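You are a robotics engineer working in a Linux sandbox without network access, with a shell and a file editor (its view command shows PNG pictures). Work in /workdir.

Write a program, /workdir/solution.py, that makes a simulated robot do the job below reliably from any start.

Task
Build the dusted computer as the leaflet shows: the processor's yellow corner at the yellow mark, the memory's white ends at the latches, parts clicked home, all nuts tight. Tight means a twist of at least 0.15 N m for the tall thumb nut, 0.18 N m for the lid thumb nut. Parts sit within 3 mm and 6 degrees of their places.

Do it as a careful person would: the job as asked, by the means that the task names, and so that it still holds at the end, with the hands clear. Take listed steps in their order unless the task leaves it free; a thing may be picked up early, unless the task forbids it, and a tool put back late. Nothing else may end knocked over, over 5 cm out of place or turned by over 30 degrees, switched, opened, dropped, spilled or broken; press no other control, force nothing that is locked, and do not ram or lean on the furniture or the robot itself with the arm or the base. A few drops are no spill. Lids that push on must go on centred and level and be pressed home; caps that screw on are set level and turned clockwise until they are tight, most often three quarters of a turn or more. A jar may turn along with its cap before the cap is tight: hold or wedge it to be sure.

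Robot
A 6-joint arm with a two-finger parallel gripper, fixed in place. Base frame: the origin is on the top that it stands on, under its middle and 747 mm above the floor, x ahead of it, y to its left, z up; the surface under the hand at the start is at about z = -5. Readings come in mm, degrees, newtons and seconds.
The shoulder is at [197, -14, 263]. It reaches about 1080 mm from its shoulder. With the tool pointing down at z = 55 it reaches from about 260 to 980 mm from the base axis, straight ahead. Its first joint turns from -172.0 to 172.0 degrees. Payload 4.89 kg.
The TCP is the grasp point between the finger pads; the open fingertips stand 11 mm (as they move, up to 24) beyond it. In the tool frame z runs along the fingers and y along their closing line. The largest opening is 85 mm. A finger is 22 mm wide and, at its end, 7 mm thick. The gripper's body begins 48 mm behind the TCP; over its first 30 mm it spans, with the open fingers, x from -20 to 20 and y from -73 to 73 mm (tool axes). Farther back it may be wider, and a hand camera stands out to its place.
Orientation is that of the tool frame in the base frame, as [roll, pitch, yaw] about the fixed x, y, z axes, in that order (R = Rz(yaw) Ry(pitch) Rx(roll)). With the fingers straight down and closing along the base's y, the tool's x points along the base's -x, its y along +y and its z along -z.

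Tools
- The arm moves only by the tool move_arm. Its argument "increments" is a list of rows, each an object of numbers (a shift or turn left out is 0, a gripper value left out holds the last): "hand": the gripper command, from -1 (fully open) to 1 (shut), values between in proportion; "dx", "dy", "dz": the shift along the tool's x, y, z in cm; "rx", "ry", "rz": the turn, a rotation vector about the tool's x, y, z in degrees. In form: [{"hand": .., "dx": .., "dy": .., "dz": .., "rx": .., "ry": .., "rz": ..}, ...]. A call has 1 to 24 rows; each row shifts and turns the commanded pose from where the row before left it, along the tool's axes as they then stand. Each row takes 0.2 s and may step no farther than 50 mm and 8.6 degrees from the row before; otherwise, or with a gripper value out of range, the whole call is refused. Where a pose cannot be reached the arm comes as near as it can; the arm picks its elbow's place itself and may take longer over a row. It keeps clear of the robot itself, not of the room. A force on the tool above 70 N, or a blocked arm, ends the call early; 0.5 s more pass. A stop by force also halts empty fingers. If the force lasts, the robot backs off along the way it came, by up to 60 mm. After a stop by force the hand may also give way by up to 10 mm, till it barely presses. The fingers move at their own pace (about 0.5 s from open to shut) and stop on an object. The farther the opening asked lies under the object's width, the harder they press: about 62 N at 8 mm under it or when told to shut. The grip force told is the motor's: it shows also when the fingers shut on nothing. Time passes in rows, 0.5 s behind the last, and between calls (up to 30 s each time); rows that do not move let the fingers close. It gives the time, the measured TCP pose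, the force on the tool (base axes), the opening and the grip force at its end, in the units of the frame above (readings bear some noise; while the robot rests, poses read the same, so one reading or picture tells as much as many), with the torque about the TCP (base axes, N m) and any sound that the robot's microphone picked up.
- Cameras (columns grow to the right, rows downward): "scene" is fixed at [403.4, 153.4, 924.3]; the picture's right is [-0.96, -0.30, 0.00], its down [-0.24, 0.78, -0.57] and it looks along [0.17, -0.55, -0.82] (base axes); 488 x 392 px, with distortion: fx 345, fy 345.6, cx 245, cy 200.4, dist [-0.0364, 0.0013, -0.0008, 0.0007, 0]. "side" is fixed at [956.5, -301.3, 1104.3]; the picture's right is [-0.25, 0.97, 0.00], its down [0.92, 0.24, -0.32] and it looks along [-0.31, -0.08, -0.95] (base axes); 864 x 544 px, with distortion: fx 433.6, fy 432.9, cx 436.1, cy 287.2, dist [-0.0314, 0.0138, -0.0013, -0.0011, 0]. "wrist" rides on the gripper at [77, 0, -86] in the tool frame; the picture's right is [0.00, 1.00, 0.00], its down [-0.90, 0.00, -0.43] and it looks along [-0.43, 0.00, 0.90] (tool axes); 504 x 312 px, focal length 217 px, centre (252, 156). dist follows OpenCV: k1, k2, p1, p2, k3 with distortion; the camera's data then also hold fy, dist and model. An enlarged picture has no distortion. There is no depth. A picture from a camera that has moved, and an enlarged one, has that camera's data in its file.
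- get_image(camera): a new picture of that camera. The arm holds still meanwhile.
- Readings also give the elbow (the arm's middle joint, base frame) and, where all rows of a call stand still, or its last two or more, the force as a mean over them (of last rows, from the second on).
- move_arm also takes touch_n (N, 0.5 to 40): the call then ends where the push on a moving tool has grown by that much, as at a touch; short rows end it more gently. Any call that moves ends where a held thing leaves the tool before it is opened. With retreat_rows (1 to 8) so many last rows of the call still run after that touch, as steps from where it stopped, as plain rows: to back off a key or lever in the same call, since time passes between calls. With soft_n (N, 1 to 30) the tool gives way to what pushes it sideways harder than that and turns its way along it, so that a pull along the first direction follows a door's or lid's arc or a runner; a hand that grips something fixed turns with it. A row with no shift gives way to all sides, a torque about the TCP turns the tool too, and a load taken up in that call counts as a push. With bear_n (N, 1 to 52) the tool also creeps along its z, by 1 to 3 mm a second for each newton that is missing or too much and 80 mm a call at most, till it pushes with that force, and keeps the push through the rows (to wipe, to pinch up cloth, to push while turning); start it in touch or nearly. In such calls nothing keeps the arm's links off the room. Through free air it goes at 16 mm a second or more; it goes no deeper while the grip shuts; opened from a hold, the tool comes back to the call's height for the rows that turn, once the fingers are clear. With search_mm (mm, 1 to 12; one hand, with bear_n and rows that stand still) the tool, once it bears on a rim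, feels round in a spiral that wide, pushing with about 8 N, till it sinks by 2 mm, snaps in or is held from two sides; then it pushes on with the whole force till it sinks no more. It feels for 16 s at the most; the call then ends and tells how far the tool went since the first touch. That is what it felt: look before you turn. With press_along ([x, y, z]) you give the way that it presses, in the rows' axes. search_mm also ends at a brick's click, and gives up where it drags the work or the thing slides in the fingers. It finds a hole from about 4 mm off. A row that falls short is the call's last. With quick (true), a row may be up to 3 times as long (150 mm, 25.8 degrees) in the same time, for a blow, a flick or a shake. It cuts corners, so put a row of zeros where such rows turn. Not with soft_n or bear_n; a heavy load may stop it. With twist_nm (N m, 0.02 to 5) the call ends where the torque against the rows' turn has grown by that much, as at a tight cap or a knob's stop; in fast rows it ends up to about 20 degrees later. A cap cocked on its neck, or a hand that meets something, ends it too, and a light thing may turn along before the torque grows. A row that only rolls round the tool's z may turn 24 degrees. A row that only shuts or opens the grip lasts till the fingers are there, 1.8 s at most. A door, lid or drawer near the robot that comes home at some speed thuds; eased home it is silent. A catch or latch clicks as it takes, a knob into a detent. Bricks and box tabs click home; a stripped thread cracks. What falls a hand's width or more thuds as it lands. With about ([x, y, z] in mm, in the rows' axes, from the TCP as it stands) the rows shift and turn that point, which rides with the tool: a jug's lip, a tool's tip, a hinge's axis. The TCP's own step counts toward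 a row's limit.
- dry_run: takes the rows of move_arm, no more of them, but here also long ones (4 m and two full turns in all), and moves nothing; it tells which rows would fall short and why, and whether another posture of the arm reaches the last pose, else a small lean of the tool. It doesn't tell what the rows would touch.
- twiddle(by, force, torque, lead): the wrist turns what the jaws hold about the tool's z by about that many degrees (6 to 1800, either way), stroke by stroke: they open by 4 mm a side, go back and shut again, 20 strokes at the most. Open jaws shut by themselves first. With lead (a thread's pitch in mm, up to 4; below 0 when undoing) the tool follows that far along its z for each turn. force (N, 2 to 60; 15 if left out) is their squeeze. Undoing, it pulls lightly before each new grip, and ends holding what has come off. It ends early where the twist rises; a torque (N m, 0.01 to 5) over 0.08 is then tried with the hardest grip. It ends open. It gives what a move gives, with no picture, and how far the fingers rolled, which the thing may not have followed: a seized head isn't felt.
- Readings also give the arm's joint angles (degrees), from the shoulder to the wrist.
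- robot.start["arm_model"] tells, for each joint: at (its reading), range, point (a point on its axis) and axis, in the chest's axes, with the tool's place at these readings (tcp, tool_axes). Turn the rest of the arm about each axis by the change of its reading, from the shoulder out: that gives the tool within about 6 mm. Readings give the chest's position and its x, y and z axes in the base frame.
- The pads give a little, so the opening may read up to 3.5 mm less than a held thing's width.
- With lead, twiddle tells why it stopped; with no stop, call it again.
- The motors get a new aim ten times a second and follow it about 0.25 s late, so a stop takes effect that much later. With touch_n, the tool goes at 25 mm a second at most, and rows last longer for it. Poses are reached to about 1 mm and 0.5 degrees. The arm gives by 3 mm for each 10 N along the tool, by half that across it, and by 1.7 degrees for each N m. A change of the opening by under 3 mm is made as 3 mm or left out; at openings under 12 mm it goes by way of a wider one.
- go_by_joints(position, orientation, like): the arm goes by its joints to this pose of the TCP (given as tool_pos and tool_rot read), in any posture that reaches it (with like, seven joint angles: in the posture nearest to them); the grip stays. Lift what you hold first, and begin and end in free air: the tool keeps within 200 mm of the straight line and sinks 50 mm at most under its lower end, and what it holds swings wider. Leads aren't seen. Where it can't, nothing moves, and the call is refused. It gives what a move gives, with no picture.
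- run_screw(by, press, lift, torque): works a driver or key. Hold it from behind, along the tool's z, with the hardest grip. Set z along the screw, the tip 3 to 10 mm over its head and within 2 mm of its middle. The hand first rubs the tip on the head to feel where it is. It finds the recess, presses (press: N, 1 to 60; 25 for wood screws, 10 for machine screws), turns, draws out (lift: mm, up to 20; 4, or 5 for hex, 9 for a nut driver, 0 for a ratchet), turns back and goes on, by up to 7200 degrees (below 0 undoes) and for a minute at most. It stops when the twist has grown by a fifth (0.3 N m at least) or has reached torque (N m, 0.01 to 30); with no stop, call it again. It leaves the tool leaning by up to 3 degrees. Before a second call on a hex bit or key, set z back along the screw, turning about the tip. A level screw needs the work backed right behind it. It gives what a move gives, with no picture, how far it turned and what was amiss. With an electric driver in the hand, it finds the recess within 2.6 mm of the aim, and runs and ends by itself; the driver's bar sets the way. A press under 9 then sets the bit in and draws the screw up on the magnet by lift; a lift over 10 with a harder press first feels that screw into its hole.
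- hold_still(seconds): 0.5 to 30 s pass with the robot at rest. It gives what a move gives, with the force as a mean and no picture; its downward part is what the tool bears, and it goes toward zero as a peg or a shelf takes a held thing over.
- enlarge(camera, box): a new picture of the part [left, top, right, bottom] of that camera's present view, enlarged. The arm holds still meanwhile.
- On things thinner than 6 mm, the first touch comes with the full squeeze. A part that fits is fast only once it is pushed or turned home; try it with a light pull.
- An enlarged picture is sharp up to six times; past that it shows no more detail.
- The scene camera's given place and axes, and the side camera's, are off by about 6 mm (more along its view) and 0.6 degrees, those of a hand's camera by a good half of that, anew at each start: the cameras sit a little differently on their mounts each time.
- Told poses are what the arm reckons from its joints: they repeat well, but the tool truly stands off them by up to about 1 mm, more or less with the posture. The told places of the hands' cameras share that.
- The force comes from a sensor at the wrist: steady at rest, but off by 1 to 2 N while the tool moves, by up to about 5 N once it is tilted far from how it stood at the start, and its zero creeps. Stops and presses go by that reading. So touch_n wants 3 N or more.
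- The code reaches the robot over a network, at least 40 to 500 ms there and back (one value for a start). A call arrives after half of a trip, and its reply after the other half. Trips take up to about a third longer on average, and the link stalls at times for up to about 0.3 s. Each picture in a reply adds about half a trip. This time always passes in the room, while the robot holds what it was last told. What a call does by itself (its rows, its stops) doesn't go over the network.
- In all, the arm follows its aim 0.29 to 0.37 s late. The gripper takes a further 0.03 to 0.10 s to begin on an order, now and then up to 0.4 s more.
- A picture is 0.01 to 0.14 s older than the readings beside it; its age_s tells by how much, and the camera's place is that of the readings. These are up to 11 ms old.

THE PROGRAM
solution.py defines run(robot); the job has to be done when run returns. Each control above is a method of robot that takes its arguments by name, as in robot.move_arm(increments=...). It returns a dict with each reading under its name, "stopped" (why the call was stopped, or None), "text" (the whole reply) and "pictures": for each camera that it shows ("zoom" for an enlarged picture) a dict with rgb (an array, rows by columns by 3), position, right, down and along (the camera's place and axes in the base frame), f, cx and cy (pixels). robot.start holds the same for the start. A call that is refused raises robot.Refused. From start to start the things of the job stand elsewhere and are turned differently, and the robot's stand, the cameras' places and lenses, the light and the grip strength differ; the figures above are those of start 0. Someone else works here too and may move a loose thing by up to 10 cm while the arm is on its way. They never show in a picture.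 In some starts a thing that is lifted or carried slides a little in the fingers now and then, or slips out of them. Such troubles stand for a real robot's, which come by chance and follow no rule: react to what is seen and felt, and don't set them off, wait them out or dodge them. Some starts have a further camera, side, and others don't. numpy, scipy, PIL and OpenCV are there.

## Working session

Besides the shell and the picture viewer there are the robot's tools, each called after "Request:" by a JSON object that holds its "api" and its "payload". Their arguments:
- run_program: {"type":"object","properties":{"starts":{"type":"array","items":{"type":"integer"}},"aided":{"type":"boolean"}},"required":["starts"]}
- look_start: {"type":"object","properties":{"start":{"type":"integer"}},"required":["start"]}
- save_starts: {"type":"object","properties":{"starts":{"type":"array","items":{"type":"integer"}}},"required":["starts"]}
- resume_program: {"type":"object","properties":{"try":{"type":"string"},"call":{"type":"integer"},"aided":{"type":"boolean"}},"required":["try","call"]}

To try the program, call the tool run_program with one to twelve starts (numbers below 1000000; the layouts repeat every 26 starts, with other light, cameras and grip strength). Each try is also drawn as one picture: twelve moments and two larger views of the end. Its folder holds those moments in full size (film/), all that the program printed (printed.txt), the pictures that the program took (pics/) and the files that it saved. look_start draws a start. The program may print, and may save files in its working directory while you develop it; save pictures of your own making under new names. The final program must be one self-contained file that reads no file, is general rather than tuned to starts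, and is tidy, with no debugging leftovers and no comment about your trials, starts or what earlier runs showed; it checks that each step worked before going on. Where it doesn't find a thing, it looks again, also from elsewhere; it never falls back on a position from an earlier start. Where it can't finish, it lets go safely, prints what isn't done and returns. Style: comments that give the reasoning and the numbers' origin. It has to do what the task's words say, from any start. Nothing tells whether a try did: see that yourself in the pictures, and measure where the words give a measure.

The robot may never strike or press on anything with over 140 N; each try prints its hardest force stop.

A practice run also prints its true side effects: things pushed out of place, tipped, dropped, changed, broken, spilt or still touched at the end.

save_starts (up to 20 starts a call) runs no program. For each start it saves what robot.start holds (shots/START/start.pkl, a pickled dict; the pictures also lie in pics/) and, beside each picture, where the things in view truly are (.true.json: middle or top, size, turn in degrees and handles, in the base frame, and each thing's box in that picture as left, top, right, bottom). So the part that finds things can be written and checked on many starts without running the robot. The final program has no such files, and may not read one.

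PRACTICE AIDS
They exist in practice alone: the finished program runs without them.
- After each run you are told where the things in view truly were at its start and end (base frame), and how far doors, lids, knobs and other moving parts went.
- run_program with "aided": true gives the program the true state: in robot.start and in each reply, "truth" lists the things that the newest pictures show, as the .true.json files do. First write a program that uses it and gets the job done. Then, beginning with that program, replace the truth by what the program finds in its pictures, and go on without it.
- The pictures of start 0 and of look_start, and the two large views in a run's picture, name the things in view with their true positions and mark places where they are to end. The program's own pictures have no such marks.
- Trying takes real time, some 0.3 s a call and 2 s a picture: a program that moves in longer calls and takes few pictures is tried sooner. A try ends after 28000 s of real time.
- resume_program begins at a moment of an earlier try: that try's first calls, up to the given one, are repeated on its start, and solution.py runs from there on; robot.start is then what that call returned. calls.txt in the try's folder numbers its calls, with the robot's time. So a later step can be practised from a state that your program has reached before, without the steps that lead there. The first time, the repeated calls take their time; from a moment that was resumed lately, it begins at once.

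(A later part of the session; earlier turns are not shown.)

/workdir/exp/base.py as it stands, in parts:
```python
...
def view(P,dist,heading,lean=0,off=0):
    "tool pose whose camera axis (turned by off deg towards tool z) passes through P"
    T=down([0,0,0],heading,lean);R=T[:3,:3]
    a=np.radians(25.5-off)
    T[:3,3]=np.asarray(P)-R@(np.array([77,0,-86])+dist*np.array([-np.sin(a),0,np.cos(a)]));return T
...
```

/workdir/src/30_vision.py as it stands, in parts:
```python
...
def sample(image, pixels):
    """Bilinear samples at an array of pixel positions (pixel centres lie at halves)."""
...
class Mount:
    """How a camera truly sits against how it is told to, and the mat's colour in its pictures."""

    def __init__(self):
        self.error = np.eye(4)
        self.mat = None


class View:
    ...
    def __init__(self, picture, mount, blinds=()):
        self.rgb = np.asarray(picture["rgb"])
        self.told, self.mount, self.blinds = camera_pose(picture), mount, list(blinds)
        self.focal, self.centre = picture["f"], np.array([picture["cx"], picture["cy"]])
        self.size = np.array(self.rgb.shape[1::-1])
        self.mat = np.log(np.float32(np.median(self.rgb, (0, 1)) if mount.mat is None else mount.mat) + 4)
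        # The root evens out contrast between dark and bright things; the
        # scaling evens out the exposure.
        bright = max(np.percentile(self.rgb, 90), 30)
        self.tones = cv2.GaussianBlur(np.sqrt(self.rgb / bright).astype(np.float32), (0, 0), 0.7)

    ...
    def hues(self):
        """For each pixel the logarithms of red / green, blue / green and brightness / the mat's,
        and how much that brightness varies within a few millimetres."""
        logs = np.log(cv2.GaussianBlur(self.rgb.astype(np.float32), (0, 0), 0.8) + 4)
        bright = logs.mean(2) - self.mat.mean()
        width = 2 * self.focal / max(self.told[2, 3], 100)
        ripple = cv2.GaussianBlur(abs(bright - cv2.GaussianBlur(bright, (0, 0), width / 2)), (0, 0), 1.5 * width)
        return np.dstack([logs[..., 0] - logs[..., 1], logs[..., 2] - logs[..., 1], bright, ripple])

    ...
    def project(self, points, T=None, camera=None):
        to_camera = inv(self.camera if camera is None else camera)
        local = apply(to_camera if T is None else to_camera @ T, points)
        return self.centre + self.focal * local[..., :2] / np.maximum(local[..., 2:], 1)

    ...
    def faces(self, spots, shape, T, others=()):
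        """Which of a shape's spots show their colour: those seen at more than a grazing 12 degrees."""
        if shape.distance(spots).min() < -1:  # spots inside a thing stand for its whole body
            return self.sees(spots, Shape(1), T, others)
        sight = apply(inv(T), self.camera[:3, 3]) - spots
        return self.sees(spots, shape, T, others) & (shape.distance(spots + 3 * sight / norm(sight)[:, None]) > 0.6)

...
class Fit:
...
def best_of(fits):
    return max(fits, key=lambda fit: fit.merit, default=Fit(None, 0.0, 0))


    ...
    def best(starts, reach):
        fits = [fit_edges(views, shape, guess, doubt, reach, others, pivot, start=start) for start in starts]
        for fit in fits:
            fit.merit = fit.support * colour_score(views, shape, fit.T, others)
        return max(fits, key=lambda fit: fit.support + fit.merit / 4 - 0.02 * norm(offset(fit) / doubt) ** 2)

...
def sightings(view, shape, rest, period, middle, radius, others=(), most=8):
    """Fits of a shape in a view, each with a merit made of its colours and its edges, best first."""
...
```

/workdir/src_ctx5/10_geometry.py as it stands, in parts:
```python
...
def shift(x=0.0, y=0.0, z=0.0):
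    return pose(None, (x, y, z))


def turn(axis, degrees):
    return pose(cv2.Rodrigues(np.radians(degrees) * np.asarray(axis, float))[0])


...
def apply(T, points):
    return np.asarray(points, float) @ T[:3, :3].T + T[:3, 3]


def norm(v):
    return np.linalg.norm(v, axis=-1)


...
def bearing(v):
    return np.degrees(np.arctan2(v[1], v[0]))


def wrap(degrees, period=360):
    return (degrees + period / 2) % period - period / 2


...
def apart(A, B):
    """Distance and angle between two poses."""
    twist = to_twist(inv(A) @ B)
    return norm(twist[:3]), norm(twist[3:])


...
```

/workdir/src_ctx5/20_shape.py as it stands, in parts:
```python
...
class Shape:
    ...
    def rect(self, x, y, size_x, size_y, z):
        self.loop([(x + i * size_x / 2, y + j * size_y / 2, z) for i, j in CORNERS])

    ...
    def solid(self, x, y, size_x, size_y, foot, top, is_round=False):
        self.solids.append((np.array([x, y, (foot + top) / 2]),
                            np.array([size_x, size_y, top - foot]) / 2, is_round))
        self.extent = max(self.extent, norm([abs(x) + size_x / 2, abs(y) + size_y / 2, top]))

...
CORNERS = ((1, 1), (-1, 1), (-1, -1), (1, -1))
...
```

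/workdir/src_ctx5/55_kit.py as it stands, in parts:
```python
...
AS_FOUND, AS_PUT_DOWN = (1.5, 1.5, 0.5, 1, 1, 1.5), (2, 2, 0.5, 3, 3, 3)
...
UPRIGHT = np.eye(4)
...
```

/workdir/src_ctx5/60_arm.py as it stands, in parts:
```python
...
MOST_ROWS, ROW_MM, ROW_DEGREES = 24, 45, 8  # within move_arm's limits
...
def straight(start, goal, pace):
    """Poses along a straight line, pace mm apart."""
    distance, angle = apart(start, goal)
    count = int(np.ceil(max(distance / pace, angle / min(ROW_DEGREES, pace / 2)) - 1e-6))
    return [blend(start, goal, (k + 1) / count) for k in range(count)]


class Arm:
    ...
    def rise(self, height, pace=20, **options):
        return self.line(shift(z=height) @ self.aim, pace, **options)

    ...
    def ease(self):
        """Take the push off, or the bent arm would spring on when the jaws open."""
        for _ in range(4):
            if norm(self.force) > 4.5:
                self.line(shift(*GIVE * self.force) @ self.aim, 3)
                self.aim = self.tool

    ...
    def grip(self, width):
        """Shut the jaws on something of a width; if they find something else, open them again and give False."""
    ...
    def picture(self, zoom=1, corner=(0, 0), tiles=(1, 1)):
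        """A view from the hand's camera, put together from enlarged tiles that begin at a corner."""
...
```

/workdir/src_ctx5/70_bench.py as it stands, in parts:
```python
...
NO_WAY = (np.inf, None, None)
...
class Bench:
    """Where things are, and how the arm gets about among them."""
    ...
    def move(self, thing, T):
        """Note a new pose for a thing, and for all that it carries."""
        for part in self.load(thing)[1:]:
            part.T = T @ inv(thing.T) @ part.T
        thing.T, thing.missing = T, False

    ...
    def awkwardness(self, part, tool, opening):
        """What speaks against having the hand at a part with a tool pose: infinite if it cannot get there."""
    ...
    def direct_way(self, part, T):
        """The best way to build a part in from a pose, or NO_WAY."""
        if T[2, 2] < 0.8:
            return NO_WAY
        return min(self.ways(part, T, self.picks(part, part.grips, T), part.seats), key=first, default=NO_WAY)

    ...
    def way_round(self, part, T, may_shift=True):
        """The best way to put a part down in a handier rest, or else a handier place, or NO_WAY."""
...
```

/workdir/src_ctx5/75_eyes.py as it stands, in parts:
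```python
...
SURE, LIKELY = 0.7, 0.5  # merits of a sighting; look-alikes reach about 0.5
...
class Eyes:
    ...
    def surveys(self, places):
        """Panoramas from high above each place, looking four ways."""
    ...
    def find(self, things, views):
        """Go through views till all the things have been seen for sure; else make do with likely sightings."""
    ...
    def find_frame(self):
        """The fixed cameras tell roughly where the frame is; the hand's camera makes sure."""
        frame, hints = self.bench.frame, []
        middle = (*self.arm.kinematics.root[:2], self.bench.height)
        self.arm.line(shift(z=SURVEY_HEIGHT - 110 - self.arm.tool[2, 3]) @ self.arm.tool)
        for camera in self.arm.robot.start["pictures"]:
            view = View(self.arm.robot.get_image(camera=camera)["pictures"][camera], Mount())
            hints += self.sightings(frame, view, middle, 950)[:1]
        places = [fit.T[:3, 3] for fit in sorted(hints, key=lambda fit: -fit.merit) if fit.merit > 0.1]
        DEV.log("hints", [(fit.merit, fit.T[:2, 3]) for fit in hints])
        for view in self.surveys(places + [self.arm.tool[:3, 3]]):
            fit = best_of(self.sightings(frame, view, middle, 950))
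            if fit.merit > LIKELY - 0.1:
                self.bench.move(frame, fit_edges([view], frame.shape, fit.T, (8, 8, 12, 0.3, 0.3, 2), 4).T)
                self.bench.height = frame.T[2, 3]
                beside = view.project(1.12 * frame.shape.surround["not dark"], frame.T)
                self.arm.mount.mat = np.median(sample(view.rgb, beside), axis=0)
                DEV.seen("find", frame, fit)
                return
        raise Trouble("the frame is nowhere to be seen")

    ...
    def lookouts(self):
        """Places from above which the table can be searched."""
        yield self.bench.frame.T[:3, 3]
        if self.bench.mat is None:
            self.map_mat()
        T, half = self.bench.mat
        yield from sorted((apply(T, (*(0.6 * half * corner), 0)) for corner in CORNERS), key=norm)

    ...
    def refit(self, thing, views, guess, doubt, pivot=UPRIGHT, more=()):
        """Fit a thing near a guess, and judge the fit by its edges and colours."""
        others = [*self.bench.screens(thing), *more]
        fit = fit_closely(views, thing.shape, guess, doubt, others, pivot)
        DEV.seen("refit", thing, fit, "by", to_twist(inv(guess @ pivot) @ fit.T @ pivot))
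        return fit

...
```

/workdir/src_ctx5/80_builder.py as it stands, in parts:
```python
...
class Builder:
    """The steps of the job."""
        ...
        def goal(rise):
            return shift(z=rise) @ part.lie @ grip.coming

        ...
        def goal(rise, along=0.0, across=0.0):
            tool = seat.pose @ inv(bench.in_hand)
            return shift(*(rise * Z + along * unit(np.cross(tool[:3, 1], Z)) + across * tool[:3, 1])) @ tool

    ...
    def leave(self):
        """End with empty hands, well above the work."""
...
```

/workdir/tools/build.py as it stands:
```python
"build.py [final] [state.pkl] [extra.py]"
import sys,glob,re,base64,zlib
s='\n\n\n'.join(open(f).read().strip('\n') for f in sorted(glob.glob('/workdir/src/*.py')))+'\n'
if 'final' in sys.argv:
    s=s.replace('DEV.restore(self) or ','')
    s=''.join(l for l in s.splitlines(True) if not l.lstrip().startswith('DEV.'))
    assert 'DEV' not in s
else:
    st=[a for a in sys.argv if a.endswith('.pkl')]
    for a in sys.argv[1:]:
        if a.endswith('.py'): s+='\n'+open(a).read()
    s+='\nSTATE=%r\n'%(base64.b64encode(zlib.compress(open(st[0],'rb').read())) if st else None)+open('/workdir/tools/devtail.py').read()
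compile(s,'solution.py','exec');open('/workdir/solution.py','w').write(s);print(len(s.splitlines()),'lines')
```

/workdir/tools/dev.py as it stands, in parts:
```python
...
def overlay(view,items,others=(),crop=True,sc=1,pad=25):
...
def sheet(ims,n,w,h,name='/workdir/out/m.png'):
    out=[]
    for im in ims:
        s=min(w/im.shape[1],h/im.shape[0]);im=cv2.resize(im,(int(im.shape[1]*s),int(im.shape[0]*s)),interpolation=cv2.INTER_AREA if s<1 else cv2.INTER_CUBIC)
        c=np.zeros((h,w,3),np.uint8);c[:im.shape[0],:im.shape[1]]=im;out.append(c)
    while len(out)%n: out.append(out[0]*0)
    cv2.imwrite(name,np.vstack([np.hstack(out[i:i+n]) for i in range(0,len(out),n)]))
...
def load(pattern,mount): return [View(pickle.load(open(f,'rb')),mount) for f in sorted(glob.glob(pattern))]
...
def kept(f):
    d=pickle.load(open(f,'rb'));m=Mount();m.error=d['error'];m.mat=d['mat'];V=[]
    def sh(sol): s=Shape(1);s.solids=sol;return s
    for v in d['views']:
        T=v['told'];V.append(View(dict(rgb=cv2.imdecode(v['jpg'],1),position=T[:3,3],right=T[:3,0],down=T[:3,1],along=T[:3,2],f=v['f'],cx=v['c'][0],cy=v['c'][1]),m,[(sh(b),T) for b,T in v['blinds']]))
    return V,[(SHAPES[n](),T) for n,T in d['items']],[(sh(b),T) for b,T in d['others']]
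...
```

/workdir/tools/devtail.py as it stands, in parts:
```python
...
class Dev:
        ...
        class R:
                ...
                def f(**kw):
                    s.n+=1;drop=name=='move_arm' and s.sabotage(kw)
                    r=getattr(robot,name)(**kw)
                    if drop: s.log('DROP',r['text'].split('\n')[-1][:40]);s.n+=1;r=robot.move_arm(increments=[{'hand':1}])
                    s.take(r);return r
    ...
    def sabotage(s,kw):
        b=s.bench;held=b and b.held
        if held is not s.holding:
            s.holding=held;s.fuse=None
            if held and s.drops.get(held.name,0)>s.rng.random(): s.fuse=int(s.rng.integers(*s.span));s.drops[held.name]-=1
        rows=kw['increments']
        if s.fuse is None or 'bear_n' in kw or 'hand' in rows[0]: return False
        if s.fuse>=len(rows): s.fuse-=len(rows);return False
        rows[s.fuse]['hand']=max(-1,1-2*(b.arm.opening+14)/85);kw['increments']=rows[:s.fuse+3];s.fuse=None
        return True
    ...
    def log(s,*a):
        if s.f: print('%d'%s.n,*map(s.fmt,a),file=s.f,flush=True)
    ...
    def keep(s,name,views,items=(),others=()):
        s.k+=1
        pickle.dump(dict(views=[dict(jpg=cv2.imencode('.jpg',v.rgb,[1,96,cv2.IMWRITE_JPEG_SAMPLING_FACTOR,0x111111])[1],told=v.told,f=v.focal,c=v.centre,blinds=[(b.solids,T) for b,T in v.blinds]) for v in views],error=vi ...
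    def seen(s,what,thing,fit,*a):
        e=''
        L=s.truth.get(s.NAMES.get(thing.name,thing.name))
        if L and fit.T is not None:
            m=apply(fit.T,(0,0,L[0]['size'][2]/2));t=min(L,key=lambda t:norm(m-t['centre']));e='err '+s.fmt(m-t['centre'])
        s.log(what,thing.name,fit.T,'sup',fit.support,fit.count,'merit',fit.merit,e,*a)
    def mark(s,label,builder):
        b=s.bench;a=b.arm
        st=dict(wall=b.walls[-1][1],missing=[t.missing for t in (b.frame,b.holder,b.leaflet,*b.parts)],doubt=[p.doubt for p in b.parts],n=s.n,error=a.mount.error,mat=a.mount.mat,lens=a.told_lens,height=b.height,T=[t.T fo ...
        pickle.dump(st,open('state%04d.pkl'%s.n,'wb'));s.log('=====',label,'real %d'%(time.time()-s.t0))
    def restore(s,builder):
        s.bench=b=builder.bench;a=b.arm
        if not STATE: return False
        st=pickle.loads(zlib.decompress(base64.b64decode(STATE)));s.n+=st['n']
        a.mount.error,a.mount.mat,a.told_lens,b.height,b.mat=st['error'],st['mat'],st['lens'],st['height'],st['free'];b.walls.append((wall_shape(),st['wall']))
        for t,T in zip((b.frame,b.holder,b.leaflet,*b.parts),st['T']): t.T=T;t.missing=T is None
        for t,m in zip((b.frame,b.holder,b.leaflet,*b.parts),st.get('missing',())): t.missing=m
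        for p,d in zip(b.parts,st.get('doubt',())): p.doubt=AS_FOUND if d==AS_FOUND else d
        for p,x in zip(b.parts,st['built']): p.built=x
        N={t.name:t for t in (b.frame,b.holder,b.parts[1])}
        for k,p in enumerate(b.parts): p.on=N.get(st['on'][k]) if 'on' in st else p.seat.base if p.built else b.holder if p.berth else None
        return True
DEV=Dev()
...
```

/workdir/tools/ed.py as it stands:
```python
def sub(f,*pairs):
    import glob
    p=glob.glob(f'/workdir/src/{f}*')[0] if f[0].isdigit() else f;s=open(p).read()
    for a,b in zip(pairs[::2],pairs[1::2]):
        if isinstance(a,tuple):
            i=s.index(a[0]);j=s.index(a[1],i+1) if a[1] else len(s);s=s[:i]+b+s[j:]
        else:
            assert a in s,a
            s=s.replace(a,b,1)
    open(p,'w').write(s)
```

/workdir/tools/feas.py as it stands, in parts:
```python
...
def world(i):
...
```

View /workdir/out/m.png

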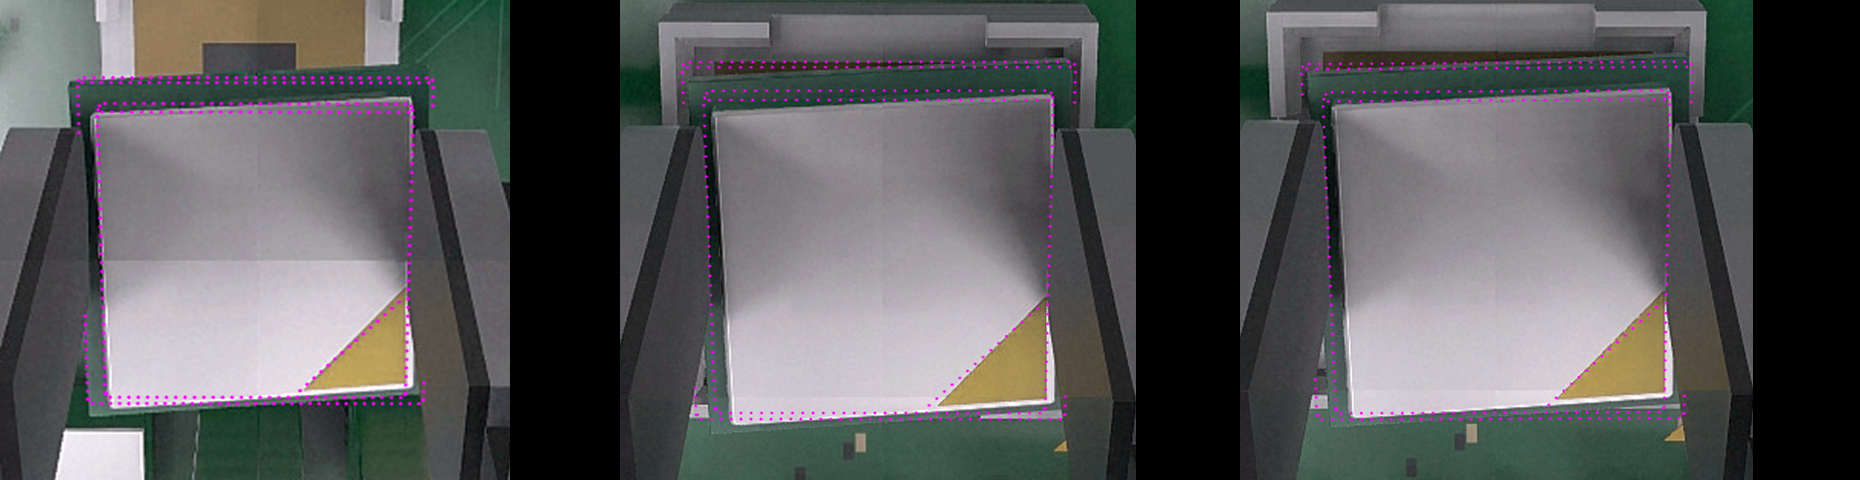

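```bash
cd /workdir && python3 - <<'E'
import sys;sys.path.insert(0,'tools')
from ed import sub
sub('60','''        if self.opening < self.held_width - 3:  # a nut is 2 mm narrower across its flats
''','''        # The jaws may close a little and still hold: on a nut's flats, or on the processor's cap.
        if self.opening < max(self.held_width - 6, self.held_width / 2) and self.held_width:
''','''        for first in range(0, len(poses), MOST_ROWS):
            leg = [self.aim, *poses[first:first + MOST_ROWS]]
''','''        while poses:
            poses = straight(self.aim, poses[0], ROW_MM)[:-1] + poses
            leg, poses = [self.aim, *poses[:MOST_ROWS]], poses[MOST_ROWS:]
''','''        for _ in range(8):
            miss = goal''','''        force = self.force
        for _ in range(8):
            miss = goal''','''< distance and not askew:''','''< distance and not askew or norm(self.force - force) > 3:''')
sub('55','AS_FOUND, AS_PUT_DOWN = (1.5, 1.5, 0.5, 1, 1, 1.5)','AS_FOUND, AS_PUT_DOWN = (1.5, 1.5, 0.1, 0.3, 0.3, 1.5)')
sub('75','SURE + 0.1 * (thing is self.bench.leaflet)','SURE',
'''            if best[thing].merit > LIKELY:
                self.bench.move(thing, best[thing].T)
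''','''            if best[thing].T is not None:  # even a poor sighting tells where to look first
                thing.T, thing.missing = best[thing].T, best[thing].merit < LIKELY
''',
('    def lookouts','        for thing in fixtures:'),'''    def lookouts(self):
        """Places from above which the table can be searched."""
        T, half = self.bench.mat
        return sorted((apply(T, (*(0.7 * half * corner), 0)) for corner in (*CORNERS, (0, 0))), key=norm)

    def get_bearings(self):
        """Find everything on the table."""
        bench = self.bench
        self.find_frame()
        views = list(self.surveys([bench.frame.T[:3, 3]]))
        self.map_mat(views)
        fixtures = [bench.holder, bench.leaflet]
        self.find(fixtures, views)
''','''        self.map_mat()
        mat, half''','''        mat, half''',
'''        self.find(fixtures + [part for part in bench.parts if part.berth is None],
                  itertools.chain(self.panoramas, views))
''','''        self.map_mat(views)
        self.find(fixtures + [part for part in bench.parts if part.berth is None], views)
''','''part.play
        self.map_mat()

    def map_mat(self):''','''part.play

    def map_mat(self, views):''','''                         for view in self.panoramas], axis=0)''','''                         for view in views], axis=0)''',
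'''        self.panoramas = []
''','',
'''                self.panoramas = self.panoramas[-5:] + [self.arm.panorama()]
                DEV.keep("survey", self.panoramas[-1:])
                yield self.panoramas[-1]
''','''                view = self.arm.picture(3, tiles=(3, 3))
                DEV.keep("survey", [view])
                yield view
''',
'''        """Go through views till all the things have been seen for sure; else make do with likely sightings."""
''','''        """Go through views, and add more, till all the things have been seen for sure."""
''','''        for view in views:
            for thing in things:
''','''        for view in itertools.chain(list(views), self.surveys(self.lookouts())):
            for thing in things:
''','''                        self.bench.move(thing, best[thing].T)
''','''                        self.bench.move(thing, best[thing].T)
                        views += [view] * (view not in views)
''',
'''        kept, *slid = (self.refit(part, [view], guess, (along, 0.3, deep, 0.02, swivel, 0.2), pads)
''','''        # It can be cocked between the pads only if they have closed since they took it.
        cocked = 0 if part.pitch else max(0, self.arm.held_width - self.arm.opening - 1)
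        kept, *slid = (self.refit(part, [view], guess, (along, 0.3 + cocked, deep, 0.02 + cocked, swivel, 0.2), pads)
''')
sub('60','''

    def panorama(self):
        return self.picture(3, tiles=(3, 3))
''','')
sub('80','''        planned = bench.awkwardness(part, goal(0), grip.opening)
''','''        planned, cost = goal(0), bench.awkwardness(part, goal(0), grip.opening)
''','''        if bench.awkwardness(part, goal(0), grip.opening) > planned + 60:''','''        if max(apart(planned, goal(0))) > 2 and bench.awkwardness(part, goal(0), grip.opening) > cost + 60:''',
'''        if not arm.rise(25, 5, touch_n=8):''','''        arm.ease()
        if not arm.rise(25, 5, touch_n=8):''')
E
cat tools/feas.py; sed -n 1,62p src/40_kinematics.py; grep -n "lid " runs/028_start1/log.txt | sed -n 1,8p | cut -c1-200
```

```text
exec(open('/workdir/tools/dev.py').read())
N={'frame':'computer frame','holder':'parts holder','tall nut':'tall thumb nut','fan':'cooling fan','drive':'solid state drive','lid':'window lid','lid nut':'lid thumb nut'}
class A: pass
def world(i):
    a=A();a.kinematics=Kinematics(start(0));a.opening=85
    b=Bench(a);parts=b.parts;T=truth(i)
    for t in (b.frame,b.holder,b.leaflet,*parts):
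        L=T.get(N.get(t.name,t.name))
        if getattr(t,'berth',None) is not None: t.T=None if b.holder.T is None else t.berth.pose
        elif L: t.T=true_pose(L.pop())
        t.missing=t.T is None
    b.height=b.frame.T[2,3]-.5
    c,s,h=cv2.minAreaRect(np.float32(np.vstack([apply(t.T,t.corners(5))[:,:2] for t in (b.frame,b.holder,b.leaflet,*parts) if t.T is not None])));b.mat=flat(*c,0,h),np.array(s)/2
    return b
if __name__=='__main__':
  for i in map(int,sys.argv[1:]):
    b=world(i);o=[];t0=time.time()
    for p in b.parts:
        if p.T is not None:
            L=[]
            for _ in range(4):
                w=b.direct_way(p,p.lie)
                if w is not NO_WAY: L.append('%.0f'%w[0]);break
                w=b.way_round(p,p.lie)
                if w is NO_WAY: L.append('NONE');break
                L.append('%.0f(%d:%.0f>%.0f)'%(w[0],w[1].cost,*[angle_between((T@w[1].T)[:3,2],-Z) for T in(p.T,w[2].pose)]));p.T=w[2].pose
            if L[0]=='NONE' or len(L)>2 or int(L[0].split('(')[0])>(120 if p.name in('tall nut','power module') else 60) or len(L)>1 and p.name not in('tall nut','power module'): o.append(p.name.split()[0]+' '+' '.join(L))
        p.T=p.seat.pose;p.built=True;p.missing=False
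    print(i,'%.0fs'%(time.time()-t0),'; '.join(o),flush=True)
# -------------------------------------------------------------- kinematics

class Kinematics:
    """Closed-form joint angles for the posture that the arm starts in (elbow up, wrist outward)."""

    def __init__(self, start):
        model = start["arm_model"]
        points = np.array(model["point"]) + start["chest position"]
        across = np.array(model["axis"][1])
        in_plane = points - np.outer(points @ across, across)
        self.root = points[0]
        self.upper_arm, self.forearm = norm(in_plane[3] - in_plane[1]), norm(in_plane[4] - in_plane[3])
        tcp = np.add(model["tcp"], start["chest position"])
        self.sideways = (tcp - self.root) @ across
        self.wrist = abs((tcp - points[4]) @ model["axis"][5])
        self.hand = abs((tcp - points[5]) @ model["axis"][6])
        self.low, self.high = np.array(model["range"]).T

    def solve(self, T):
        """Joint angles, the reach left over and the links from the elbow on as (from, to, radius), or None."""
        tool_x, _, tool_z, tcp = T[:3].T
        wrist = tcp - self.hand * tool_z - self.root
        if norm(wrist[:2]) < self.sideways + 40:
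            return None
        swing = np.arctan2(wrist[1], wrist[0]) - np.arcsin(self.sideways / norm(wrist[:2]))
        out, across = np.array([np.cos(swing), np.sin(swing), 0]), np.array([-np.sin(swing), np.cos(swing), 0])
        pitch = np.arctan2(-tool_z @ out, -tool_z[2])
        link = np.cos(pitch) * out - np.sin(pitch) * Z
        end = wrist - self.wrist * link - self.sideways * across
        bend = (end @ end - self.upper_arm ** 2 - self.forearm ** 2) / (2 * self.upper_arm * self.forearm)
        if abs(bend) >= 1:
            return None
        elbow = np.arccos(bend)
        shoulder = np.arctan2(end @ out, end[2]) - np.arctan2(self.forearm * np.sin(elbow),
                                                              self.upper_arm + self.forearm * bend)
        roll = np.arctan2(-tool_x @ np.cross(tool_z, link), -tool_x @ link)
        joints = np.degrees([swing, shoulder, 0, elbow, shoulder + elbow - pitch, np.arccos(tool_z @ across), roll])
        if (joints < self.low).any() or (joints > self.high).any():
            return None
        knee = self.upper_arm * (np.sin(shoulder) * out + np.cos(shoulder) * Z)
        side = self.sideways * across
        links = [(knee + side, knee + side, 75), (knee, end, 45), (end - 15 * across, end + side, 42),
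                 (end + side - 15 * link, wrist, 42), (wrist - 15 * tool_z, wrist + 90 * tool_z, 42)]
        links = [(self.root + a, self.root + b, radius) for a, b, radius in links]
        return joints, self.upper_arm + self.forearm - norm(end), links

    def tool_at(self, joints):
        swing, shoulder, _, elbow, wrist, splay, roll = np.radians(joints)
        out, across = np.array([np.cos(swing), np.sin(swing), 0]), np.array([-np.sin(swing), np.cos(swing), 0])

        def ray(angle):
            return np.sin(angle) * out + np.cos(angle) * Z

        pitch = shoulder + elbow - wrist
        link = ray(pitch + np.pi / 2)
        tool_z = np.cos(splay) * across - np.sin(splay) * ray(pitch)
        tool_x = -np.cos(roll) * link - np.sin(roll) * np.cross(tool_z, link)
        tcp = (self.root + self.upper_arm * ray(shoulder) + self.forearm * ray(shoulder + elbow)
               + self.sideways * across + self.wrist * link + self.hand * tool_z)
        return pose(np.array([tool_x, np.cross(tool_z, tool_x), tool_z]).T, tcp)


44:278 find lid <1081.5 -194.9 -9.3|0.0 -0.0 110.4> sup 0.86 724 merit 0.72 err [-1.48 -0.94 0.70]
45:278 find lid nut <508.5 -14.7 -9.3|-0.0 -0.0 0.0> sup 0.98 173 merit 0.97 err [0.54 -0.65 0.22]
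46:278 find lid nut <433.0 -140.7 -9.3|-0.0 0.0 0.0> sup 0.95 173 merit 0.95 err [0.00 0.30 0.22]
253:527 check lid nut <507.9 -14.2 -9.5|0.2 -0.5 -0.0> sup 0.88 1146 merit 0.00 err [-0.21 -0.27 -0.03]
254:527 check lid nut <432.2 -140.2 -9.7|0.4 0.2 0.1> sup 0.95 1174 merit 0.00 err [-0.82 0.74 -0.17]
714:1004 ===== lid real 1144
718:1007 refit lid <1079.0 -195.2 -9.7|0.0 -0.0 110.3> sup 0.10 439 merit 0.04 err [-14.99 60.84 0.33] by [0.67 2.44 -0.38 0.00 -0.00 -0.06]
719:1007 TROUBLE lid the lid was not where it should be
```

```bash
cd /workdir && sed -n 1,52p src/50_things.py; cat > tools/hues.py <<'E'
exec(open('/workdir/tools/dev.py').read())
class A: pass
b=Bench(A());things=(b.frame,b.holder,b.leaflet,*b.parts);R={}
runs=sys.argv[1:]
for r in runs:
    st=pickle.load(open(sorted(glob.glob(f'/workdir/runs/{r}/state*'))[0],'rb'))
    V=[kept(f)[0][0] for f in sorted(glob.glob(f'/workdir/runs/{r}/*survey*'))[1:5]]
    for v in V: v.mat=np.log(np.float32(st['mat'])+4);v.mount.error=st['error']
    for k,(t,T) in enumerate(zip(things,st['T'])):
        for c,P in t.shape.spots.items():
            if c in('pale','dark','grey','paper') and T is not None and k not in(9,):
                H=np.vstack([sample(v.hues,v.project(P[v.faces(P,t.shape,T)],T))[:,:3] for v in V])
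                R.setdefault((t.name,c),{})[r]=np.median(H,0) if len(H) else np.full(3,np.nan)
for k,D in R.items(): print('%-22s'%' '.join(k),' | '.join('%3.0f %3.0f %4.0f'%tuple(100*D.get(r,np.full(3,np.nan))) for r in runs))
E
python3 tools/hues.py 027_start1 027_start17 027_start3 027_start6 028_start34 028_start37 028_start46 028_start50 028_start52
```

```text
# ------------------------------------------------------------------ things
# Sizes are those of the kit, measured in close-up pictures. Each part's own
# frame has z up as it is built in, with the origin under its middle.

def frame_shape():
    s = Shape(3)
    s.box(0, 0, 259.6, 199.6, 0, 7, top_only=True)
    s.box(-25, 0, 170, 170, 14, 16, top_only=True)  # main board
    for i, j in CORNERS:
        s.rod(120 * i, 90 * j, 6, 8, 90)  # post
        if i == j:
            s.rod(120 * i, 90 * j, 3, 90, 103)  # stud for the lid
        corner = np.array([-40 + 22 * i, 18 + 22 * j, 24])  # guide of the processor's socket
        s.line(corner, corner - 10 * i * X)
        s.line(corner, corner - 10 * j * Y)
    s.box(-40, 18, 44, 44, 16, 20.9)  # processor's socket
    s.rect(-40, 18, 33.9, 33.9, 20.9)
    s.rect(-40, 18, 13.8, 13.8, 20.9)
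    for y in (-26, 62):
        s.rod(-40, y, 2, 26, 42.6)  # stud for the heat sink
    for x in (18, 44):
        s.box(x, 12, 8.2, 139.8, 16, 24.4)  # memory slot
        s.box(x, -60.3, 7.9, 4.7, 16, 29)  # its latch
    s.box(-60, -70, 31.8, 8.3, 16, 24.5)  # card slot
    s.box(22, -75, 55.8, 13.8, 16, 27)  # power socket
    s.box(94, 0, 14.1, 107, 8, 32)  # drive bay
    for y, width, top in ((-31, 17.8, 31.7), (-6, 16, 41.8), (18, 16, 41.8), (50, 31.8, 27.7)):
        s.box(-101.4, y, 19, width, 16, top, top_only=True)  # port
    for k in range(7):
        s.rod(-82, 12 * k - 20, 2.8, 16, 23.7, top_only=True)  # capacitor
    s.spot("green", *lattice((-8, 4), (-55, -20, 20, 50, 80), (16,)), *lattice((-70, -55), (-55, -30, 60, 80), (16,)),
           *lattice((-104, -85, -30), (-79, -55), (16,)), *lattice((31, 56), (-40, 70), (16,)))
    s.spot("dark", *lattice((67, 124), (-70, -25, 25, 70), (8,)), *lattice((-95, -30, 30, 95), (-95, 95), (8,)),
           *lattice((-125,), (-70, -50, 75), (8,)))
    s.beside("not dark", *lattice((-136, 136), (-70, 0, 70), (4,)), *lattice((-95, 0, 95), (-106, 106), (4,)))
    s.spot("grey", (-101, -31, 32), (-101, -6, 42), (-101, 18, 42), (-101, 44, 28), (-101, 58, 28))
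    return s


def holder_shape():
    s = Shape(3)
    s.box(0, 0, 249.4, 149.4, 0, 16)
    for slot in ((-104, 0, 8.5, 134.7), (-64, 0, 8.5, 134.7), (-20, 0, 8.4, 101.5), (30, 0, 6.5, 71.5),
                 (90, -35, 10.6, 53)):
        s.rect(*slot, 16)
    s.solid(90, 40, 27, 27, 16, 25)  # the processor's pedestal
    s.spot("pale", *lattice((5, 55, 115), (-66, 66), (16,)), (60, 0, 16), (115, 0, 16), (-25, -68, 16), (-25, 68, 16))
    s.beside("red", *lattice((-104, -64), (-40, 5, 55), (34,)))
    s.beside("blue", (30, -20, 50), (30, 10, 50))
    return s


frame dark             -13   6  -64 | -10   4  -93 |  -7  15  -79 | -18  14  -75 | -11   3 -115 |   2   8  -76 |  -6   9  -93 |  -3  -0  -84 |  -7   2  -64
frame grey             -10   1   59 |  -9   1   51 |  -5  10   43 | -16   9   46 |  -8   0   -5 |   4   4   78 |  -6   6  -10 |  -2  -6   39 |  -6  -4   67
holder pale             -8  -0   20 |  -6  -1   10 |  -2   9   -1 | -13   7   40 |  -5  -2    3 |   5   2   19 |  -3   3    8 |   1  -8   35 |  -4  -6   39
leaflet paper           -7  -2   50 |  -5  -2   30 |  -2   7   16 | -12   5   56 |  -4  -2   12 |   5   1   37 |  -3   1   13 |  -7  -1    2 |  -4  -7   60
processor pale         -10   5    7 |  -7   1  -15 |  -4  12   -5 | -16  10   14 |  -9   3    6 |   1   5  -16 |  -6   6   -4 |  -1  -5   18 |  -8  -3   -8
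heat sink pale         -11   6   41 |  -9   7   38 |  -5  16   26 | -15  12   66 |  -8   3   24 |   1   8   54 |  -4   7   58 |  -3  -2   54 |  -6  -0   91
fan pale                -9   0   46 |  -7   0   44 |  -4   9   21 | -13   7   47 |  -5  -0   22 |   5   4   41 |  -3   3   29 |   0  -6   47 |  -5  -4   53
fan dark               -12   6  -74 |  -9   5  -77 |  -6  14  -98 | -17  12  -73 |  -7   3 -100 |   3   5  -81 |  -4   8  -86 |  -1  -1  -74 |  -7   1  -79
memory stick pale      -10  -0   44 |  -7   0   22 |  -2  10   30 | -14   7   38 |  -5  -1   20 |   5   4   41 |  -4   2   18 |  -1  -7   50 |  -5  -4   63
network card grey       -9  -2  -12 |  -7  -2  -38 |  -5   6  -40 | -38  42 -105 |  -6  -4  -31 |   3   0  -24 |  -6  -0  -39 |  -0  -9  -20 |  -6  -7   -1
power module grey       -9   1   56 |  -8   0   33 |  -2  10   25 | -14   9   51 |  -6  -0   34 | nan nan  nan |  -4   4   19 |  -1  -6   62 |  -5  -4   71
drive grey             -12   7  -45 |  -9   5  -67 |  -6  14  -60 | -16  14  -39 |  -7   7  -70 |   4  10  -46 |  -6   8  -81 |  -4  -0  -55 |  -7   1  -36
drive pale              -7   1    3 |  -6   1  -15 |  -2   9  -12 | -13   9   -1 |  -4   1   -7 |   6   3    4 |  -3   3  -21 |   0  -6   10 |  -4  -3   20
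lid dark               -13   9  -63 | -10   8  -74 |  -7  19  -83 | -18  18  -54 |  -8   8  -83 |   0  13  -61 |  -6  10  -87 |  -5  -0  -59 |  -9   1  -58
```

```bash
cd /workdir && python3 - <<'E'
import sys;sys.path.insert(0,'tools')
from ed import sub
sub('30','''against how it is told to, and the mat's colour in its pictures."""''','''against how it is told to, its colour cast, and the mat's colour in its pictures."""''',
'''        self.mat = None
''','''        self.cast = np.zeros(3, np.float32)  # logarithms of its gains for red, green and blue
        self.mat = None
''','''else mount.mat) + 4)
''','''else mount.mat) + 4) - mount.cast
''','''(0, 0), 0.8) + 4)
''','''(0, 0), 0.8) + 4) - self.mount.cast
''')
sub('75','''                DEV.seen("find", frame, fit)
''','''                red, blue, *_ = np.median(sample(view.hues, view.project(frame.shape.spots["dark"], frame.T)), axis=0)
                self.arm.mount.cast = np.float32([red + 0.08, 0, blue - 0.07])  # the base is a slightly bluish grey
                DEV.seen("find", frame, fit)
''')
sub('tools/devtail.py','mat=views[0].mount.mat,','mat=views[0].mount.mat,cast=views[0].mount.cast,','mat=a.mount.mat,','mat=a.mount.mat,cast=a.mount.cast,',"s.n+=st['n']","s.n+=st['n'];a.mount.cast=st.get('cast',a.mount.cast)")
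sub('tools/dev.py',"m.mat=d['mat'];","m.mat=d['mat'];m.cast=d.get('cast',m.cast);")
E
cat > tools/det2.py <<'E'
"det2.py NAME RUNS: merits in the first surveys"
exec(open('/workdir/tools/dev.py').read())
class A: pass
b=Bench(A());things=(b.frame,b.holder,b.leaflet,*b.parts);ims=[]
for r in sys.argv[2:]:
    st=pickle.load(open(sorted(glob.glob(f'/workdir/runs/{r}/state*'))[0],'rb'))
    V=[kept(f)[0][0] for f in sorted(glob.glob(f'/workdir/runs/{r}/*survey*'))[:5]]
    v=V.pop(0);red,blue,*_=np.median(sample(v.hues,v.project(b.frame.shape.spots['dark'],st['T'][0])),0)
    for v in V: v.mount.cast=v.mount.cast+np.float32([red+.08,0,blue-.07]);v.mat=np.log(np.float32(st['mat'])+4)-v.mount.cast;v.mount.error=st['error']
    for t,T in zip(things,st['T']):
        if t.name.startswith(sys.argv[1]):
            o=[]
            for v in V:
                F=sightings(v,t.shape,t.usual,t.period if t.usual is UPRIGHT else 360,st['T'][0][:3,3],680,most=4)
                g=best_of(f for f in F if apart(f.T,T)[0]<12);x=best_of(f for f in F if apart(f.T,T)[0]>12)
                o.append('%.2f(s%.2f)/%.2f'%(g.merit,g.support,x.merit))
                if g.T is not None: last=overlay(v,[(t.shape,g.T)],sc=2)
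            print(r,*o,flush=True);ims.append(last)
sheet(ims,3,600,480)
E
python3 tools/det2.py holder 027_start3 027_start6 028_start37 028_start46 028_start50 028_start52
```

```text
027_start3 0.57(s0.58)/0.12 0.49(s0.59)/0.07 0.58(s0.59)/0.09 0.58(s0.59)/0.14
027_start6 0.59(s0.59)/0.12 0.56(s0.56)/0.18 0.60(s0.60)/0.15 0.63(s0.63)/0.17
028_start37 0.66(s0.66)/0.12 0.62(s0.62)/0.12 0.65(s0.65)/0.07 0.66(s0.66)/0.16
028_start46 0.00(s0.00)/0.05 0.70(s0.74)/0.11 0.75(s0.78)/0.09
028_start50 0.42(s0.45)/0.19 0.47(s0.49)/0.19 0.00(s0.00)/0.04 0.57(s0.62)/0.08
028_start52 0.70(s0.73)/0.20 0.70(s0.70)/0.19 0.71(s0.71)/0.12 0.61(s0.63)/0.12
```

View /workdir/out/m.png

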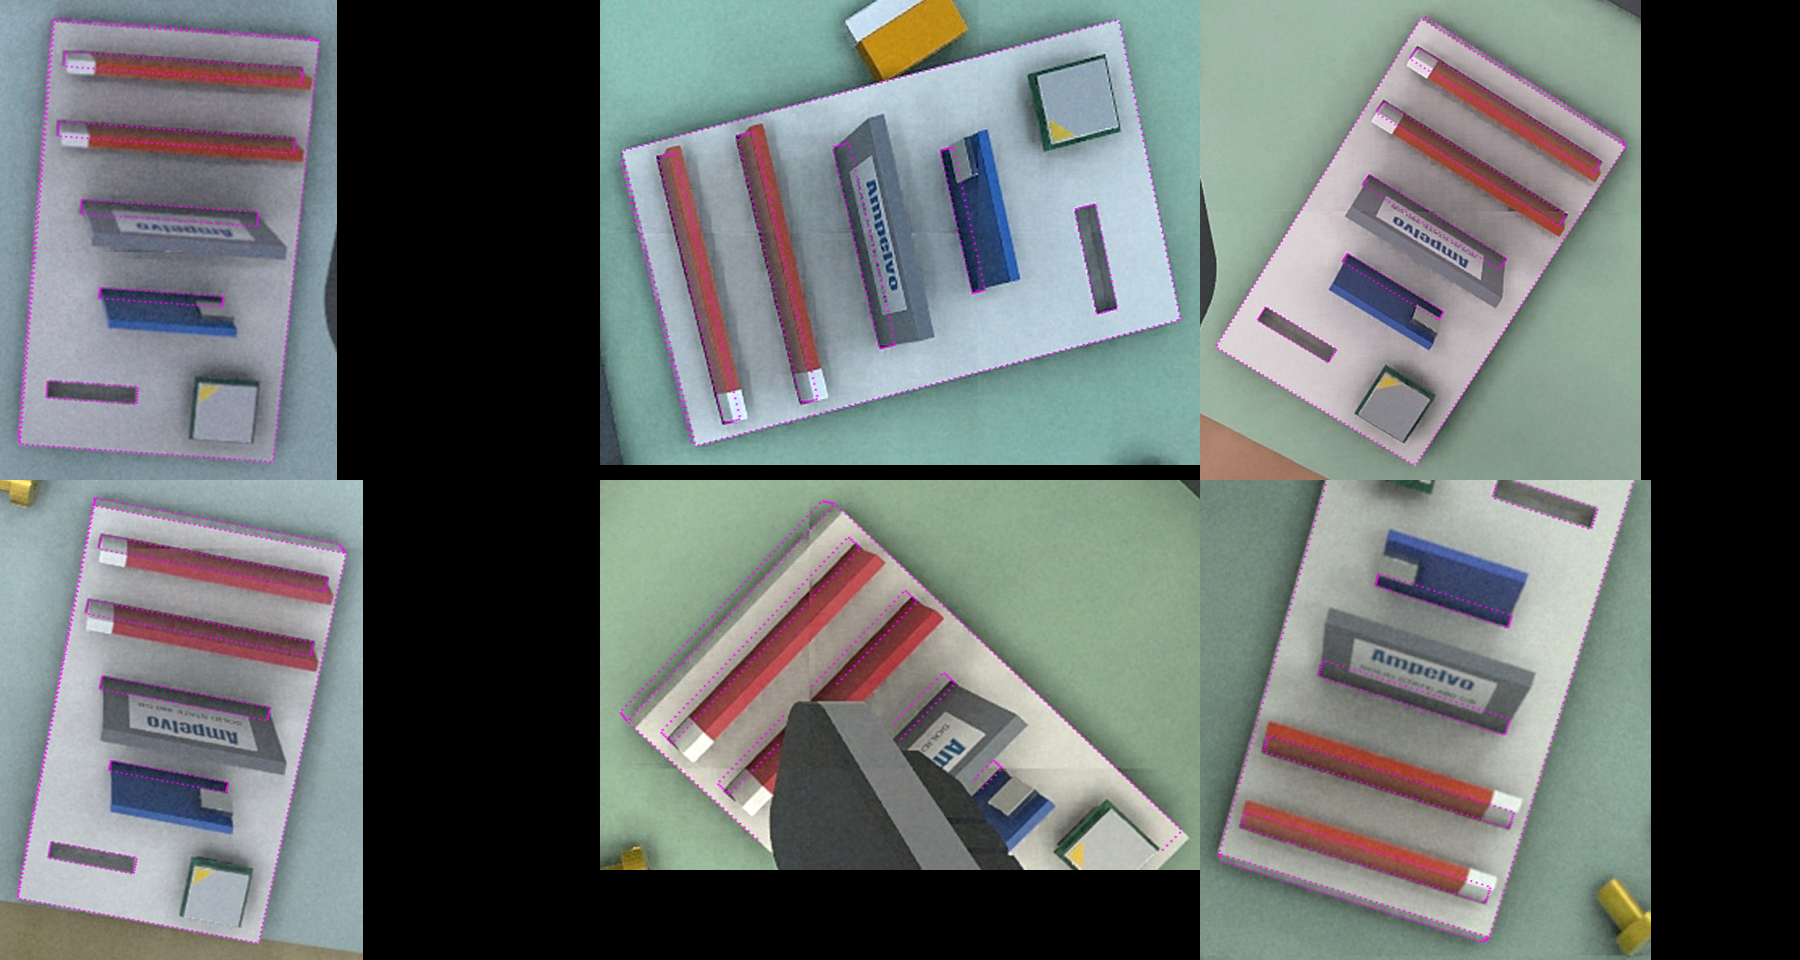

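```bash
cd /workdir && python3 - <<'E'
import sys;sys.path.insert(0,'tools')
from ed import sub
sub('50',('    for slot in ((-104','    s.solid(90, 40'),'''    s.rect(90, -35, 10.6, 53, 16)  # the spare slot; the others are hidden by what stands in them
''')
sub('75','self.find(fixtures + [part for part in bench.parts if part.berth is None], views)','self.find([bench.holder, *(part for part in bench.parts if part.berth is None)], views)')
E
cat > tools/far.py <<'E'
"far.py part-index layouts: plannability after a move of up to 10 cm"
__name__='x';exec(open('/workdir/tools/feas.py').read())
for i in map(int,sys.argv[2:]):
    b=world(i);k=int(sys.argv[1]);p=b.parts[k]
    for q in b.parts[:k]: q.T=q.seat.pose;q.built=True;q.missing=False
    if p.T is None: continue
    T0=p.T;out=bearing(T0[:3,3]-b.arm.kinematics.root);o=[];t0=time.time()
    for d in (0,25,50,75,100):
        p.T=shift(*d*turn(Z,out)[:3,0])@T0
        w=b.direct_way(p,p.lie);w=b.way_round(p,p.lie) if w is NO_WAY else w
        o.append('%d:%s'%(norm((p.T[:3,3]-b.arm.kinematics.root)[:2]),'-' if w is NO_WAY else '%.0f'%w[0]))
        if w is NO_WAY: break
    print(i,'off radial',round(wrap(bearing(T0[:3,0])-out,180)),*o,'%.0fs'%(time.time()-t0),flush=True)
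E
(python3 tools/det2.py holder 027_start3 028_start37 028_start50; python3 tools/far.py 10 0 1 2 3 4 5 6) & python3 tools/far.py 10 7 9 10 11 12 13 14 15 16 17 18 19 20 21 22 23 25; wait
```

```text
7 off radial 25 1042:70 1067:- 1s
027_start3 0.70(s0.72)/0.12 0.62(s0.75)/0.09 0.72(s0.73)/0.07 0.73(s0.74)/0.15
9 off radial 14 1015:34 1040:55 1065:- 2s
028_start37 0.97(s0.97)/0.18 0.93(s0.94)/0.15 0.93(s0.93)/0.15 0.96(s0.96)/0.20
10 off radial 5 1032:46 1057:128 1082:- 1s
028_start50 0.70(s0.74)/0.21 0.60(s0.63)/0.24 0.00(s0.00)/0.00 0.65(s0.73)/0.00
11 off radial 1 1041:54 1066:- 1s
0 off radial -12 1044:62 1069:- 1s
12 off radial -14 986:18 1011:34 1036:55 1061:- 2s
1 off radial -58 1041:146 1066:- 1s
2 off radial -75 1037:116 1062:- 1s
3 off radial 1 1036:49 1061:204 1086:- 2s
13 off radial 9 1011:32 1036:50 1061:53 1086:79 1111:- 4s
4 off radial 28 1037:63 1062:- 1s
14 off radial 25 1047:73 1072:- 1s
5 off radial 1 1028:43 1053:69 1078:- 2s
15 off radial 13 1032:47 1057:74 1082:- 1s
6 off radial 15 1003:25 1028:45 1053:71 1078:- 2s
16 off radial 15 1041:58 1066:- 1s
17 off radial 7 1024:40 1049:66 1074:- 1s
18 off radial 11 1033:47 1058:82 1083:- 1s
19 off radial 12 1032:46 1057:73 1082:- 2s
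20 off radial -12 959:11 984:17 1009:32 1034:51 1059:53 2s
21 off radial 22 1014:36 1039:60 1064:- 1s
22 off radial 5 1036:49 1061:83 1086:- 1s
23 off radial 2 1008:28 1033:46 1058:73 1083:- 2s
25 off radial 22 971:18 996:26 1021:43 1046:69 1071:- 2s
```

```bash
cd /workdir && cat > exp/drops.py <<'E'
_b=Builder.build
MOST_TRIES=9
DROPS={'processor':1,'heat sink':1,'tall nut':1.5,'fan':1,'memory stick':1.5,'network card':1,'power module':1,'drive':1,'lid':1,'lid nut':1.5}
def _build(self):
    DEV.drops=dict(DROPS);P=self.bench.parts
    while True:
        try: return _b(self)
        except Hopeless as h:
            DEV.restore=lambda b:True
            k=next(k for k,p in enumerate(P) if not p.built);DEV.log('TROUBLE GIVEUP',P[k].name,h);print('GIVEUP',h)
            self.leave()
            for j in {1:(1,2,3,4),10:(10,11,12)}.get(k,(k,)): P[j].built=P[j].snaps=True;P[j].name+=' skipped'
Builder.build=_build
_print=print
def print(*a,**k):
    if k or not str(a[0]).startswith('Trouble'): _print(*a,**k)
E
python3 - <<'E'
import sys;sys.path.insert(0,'tools')
from ed import sub
sub('tools/devtail.py',"if held and s.drops.get(held.name,0)>s.rng.random():","if held and min(s.drops.get(held.name,0),0.35 if held.rest is not UPRIGHT else 0.6 if held.name[-3:] in('nut','ick') else 1)>s.rng.random():")
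E
python3 tools/build.py exp/drops.py
```

```text
2347 lines
```

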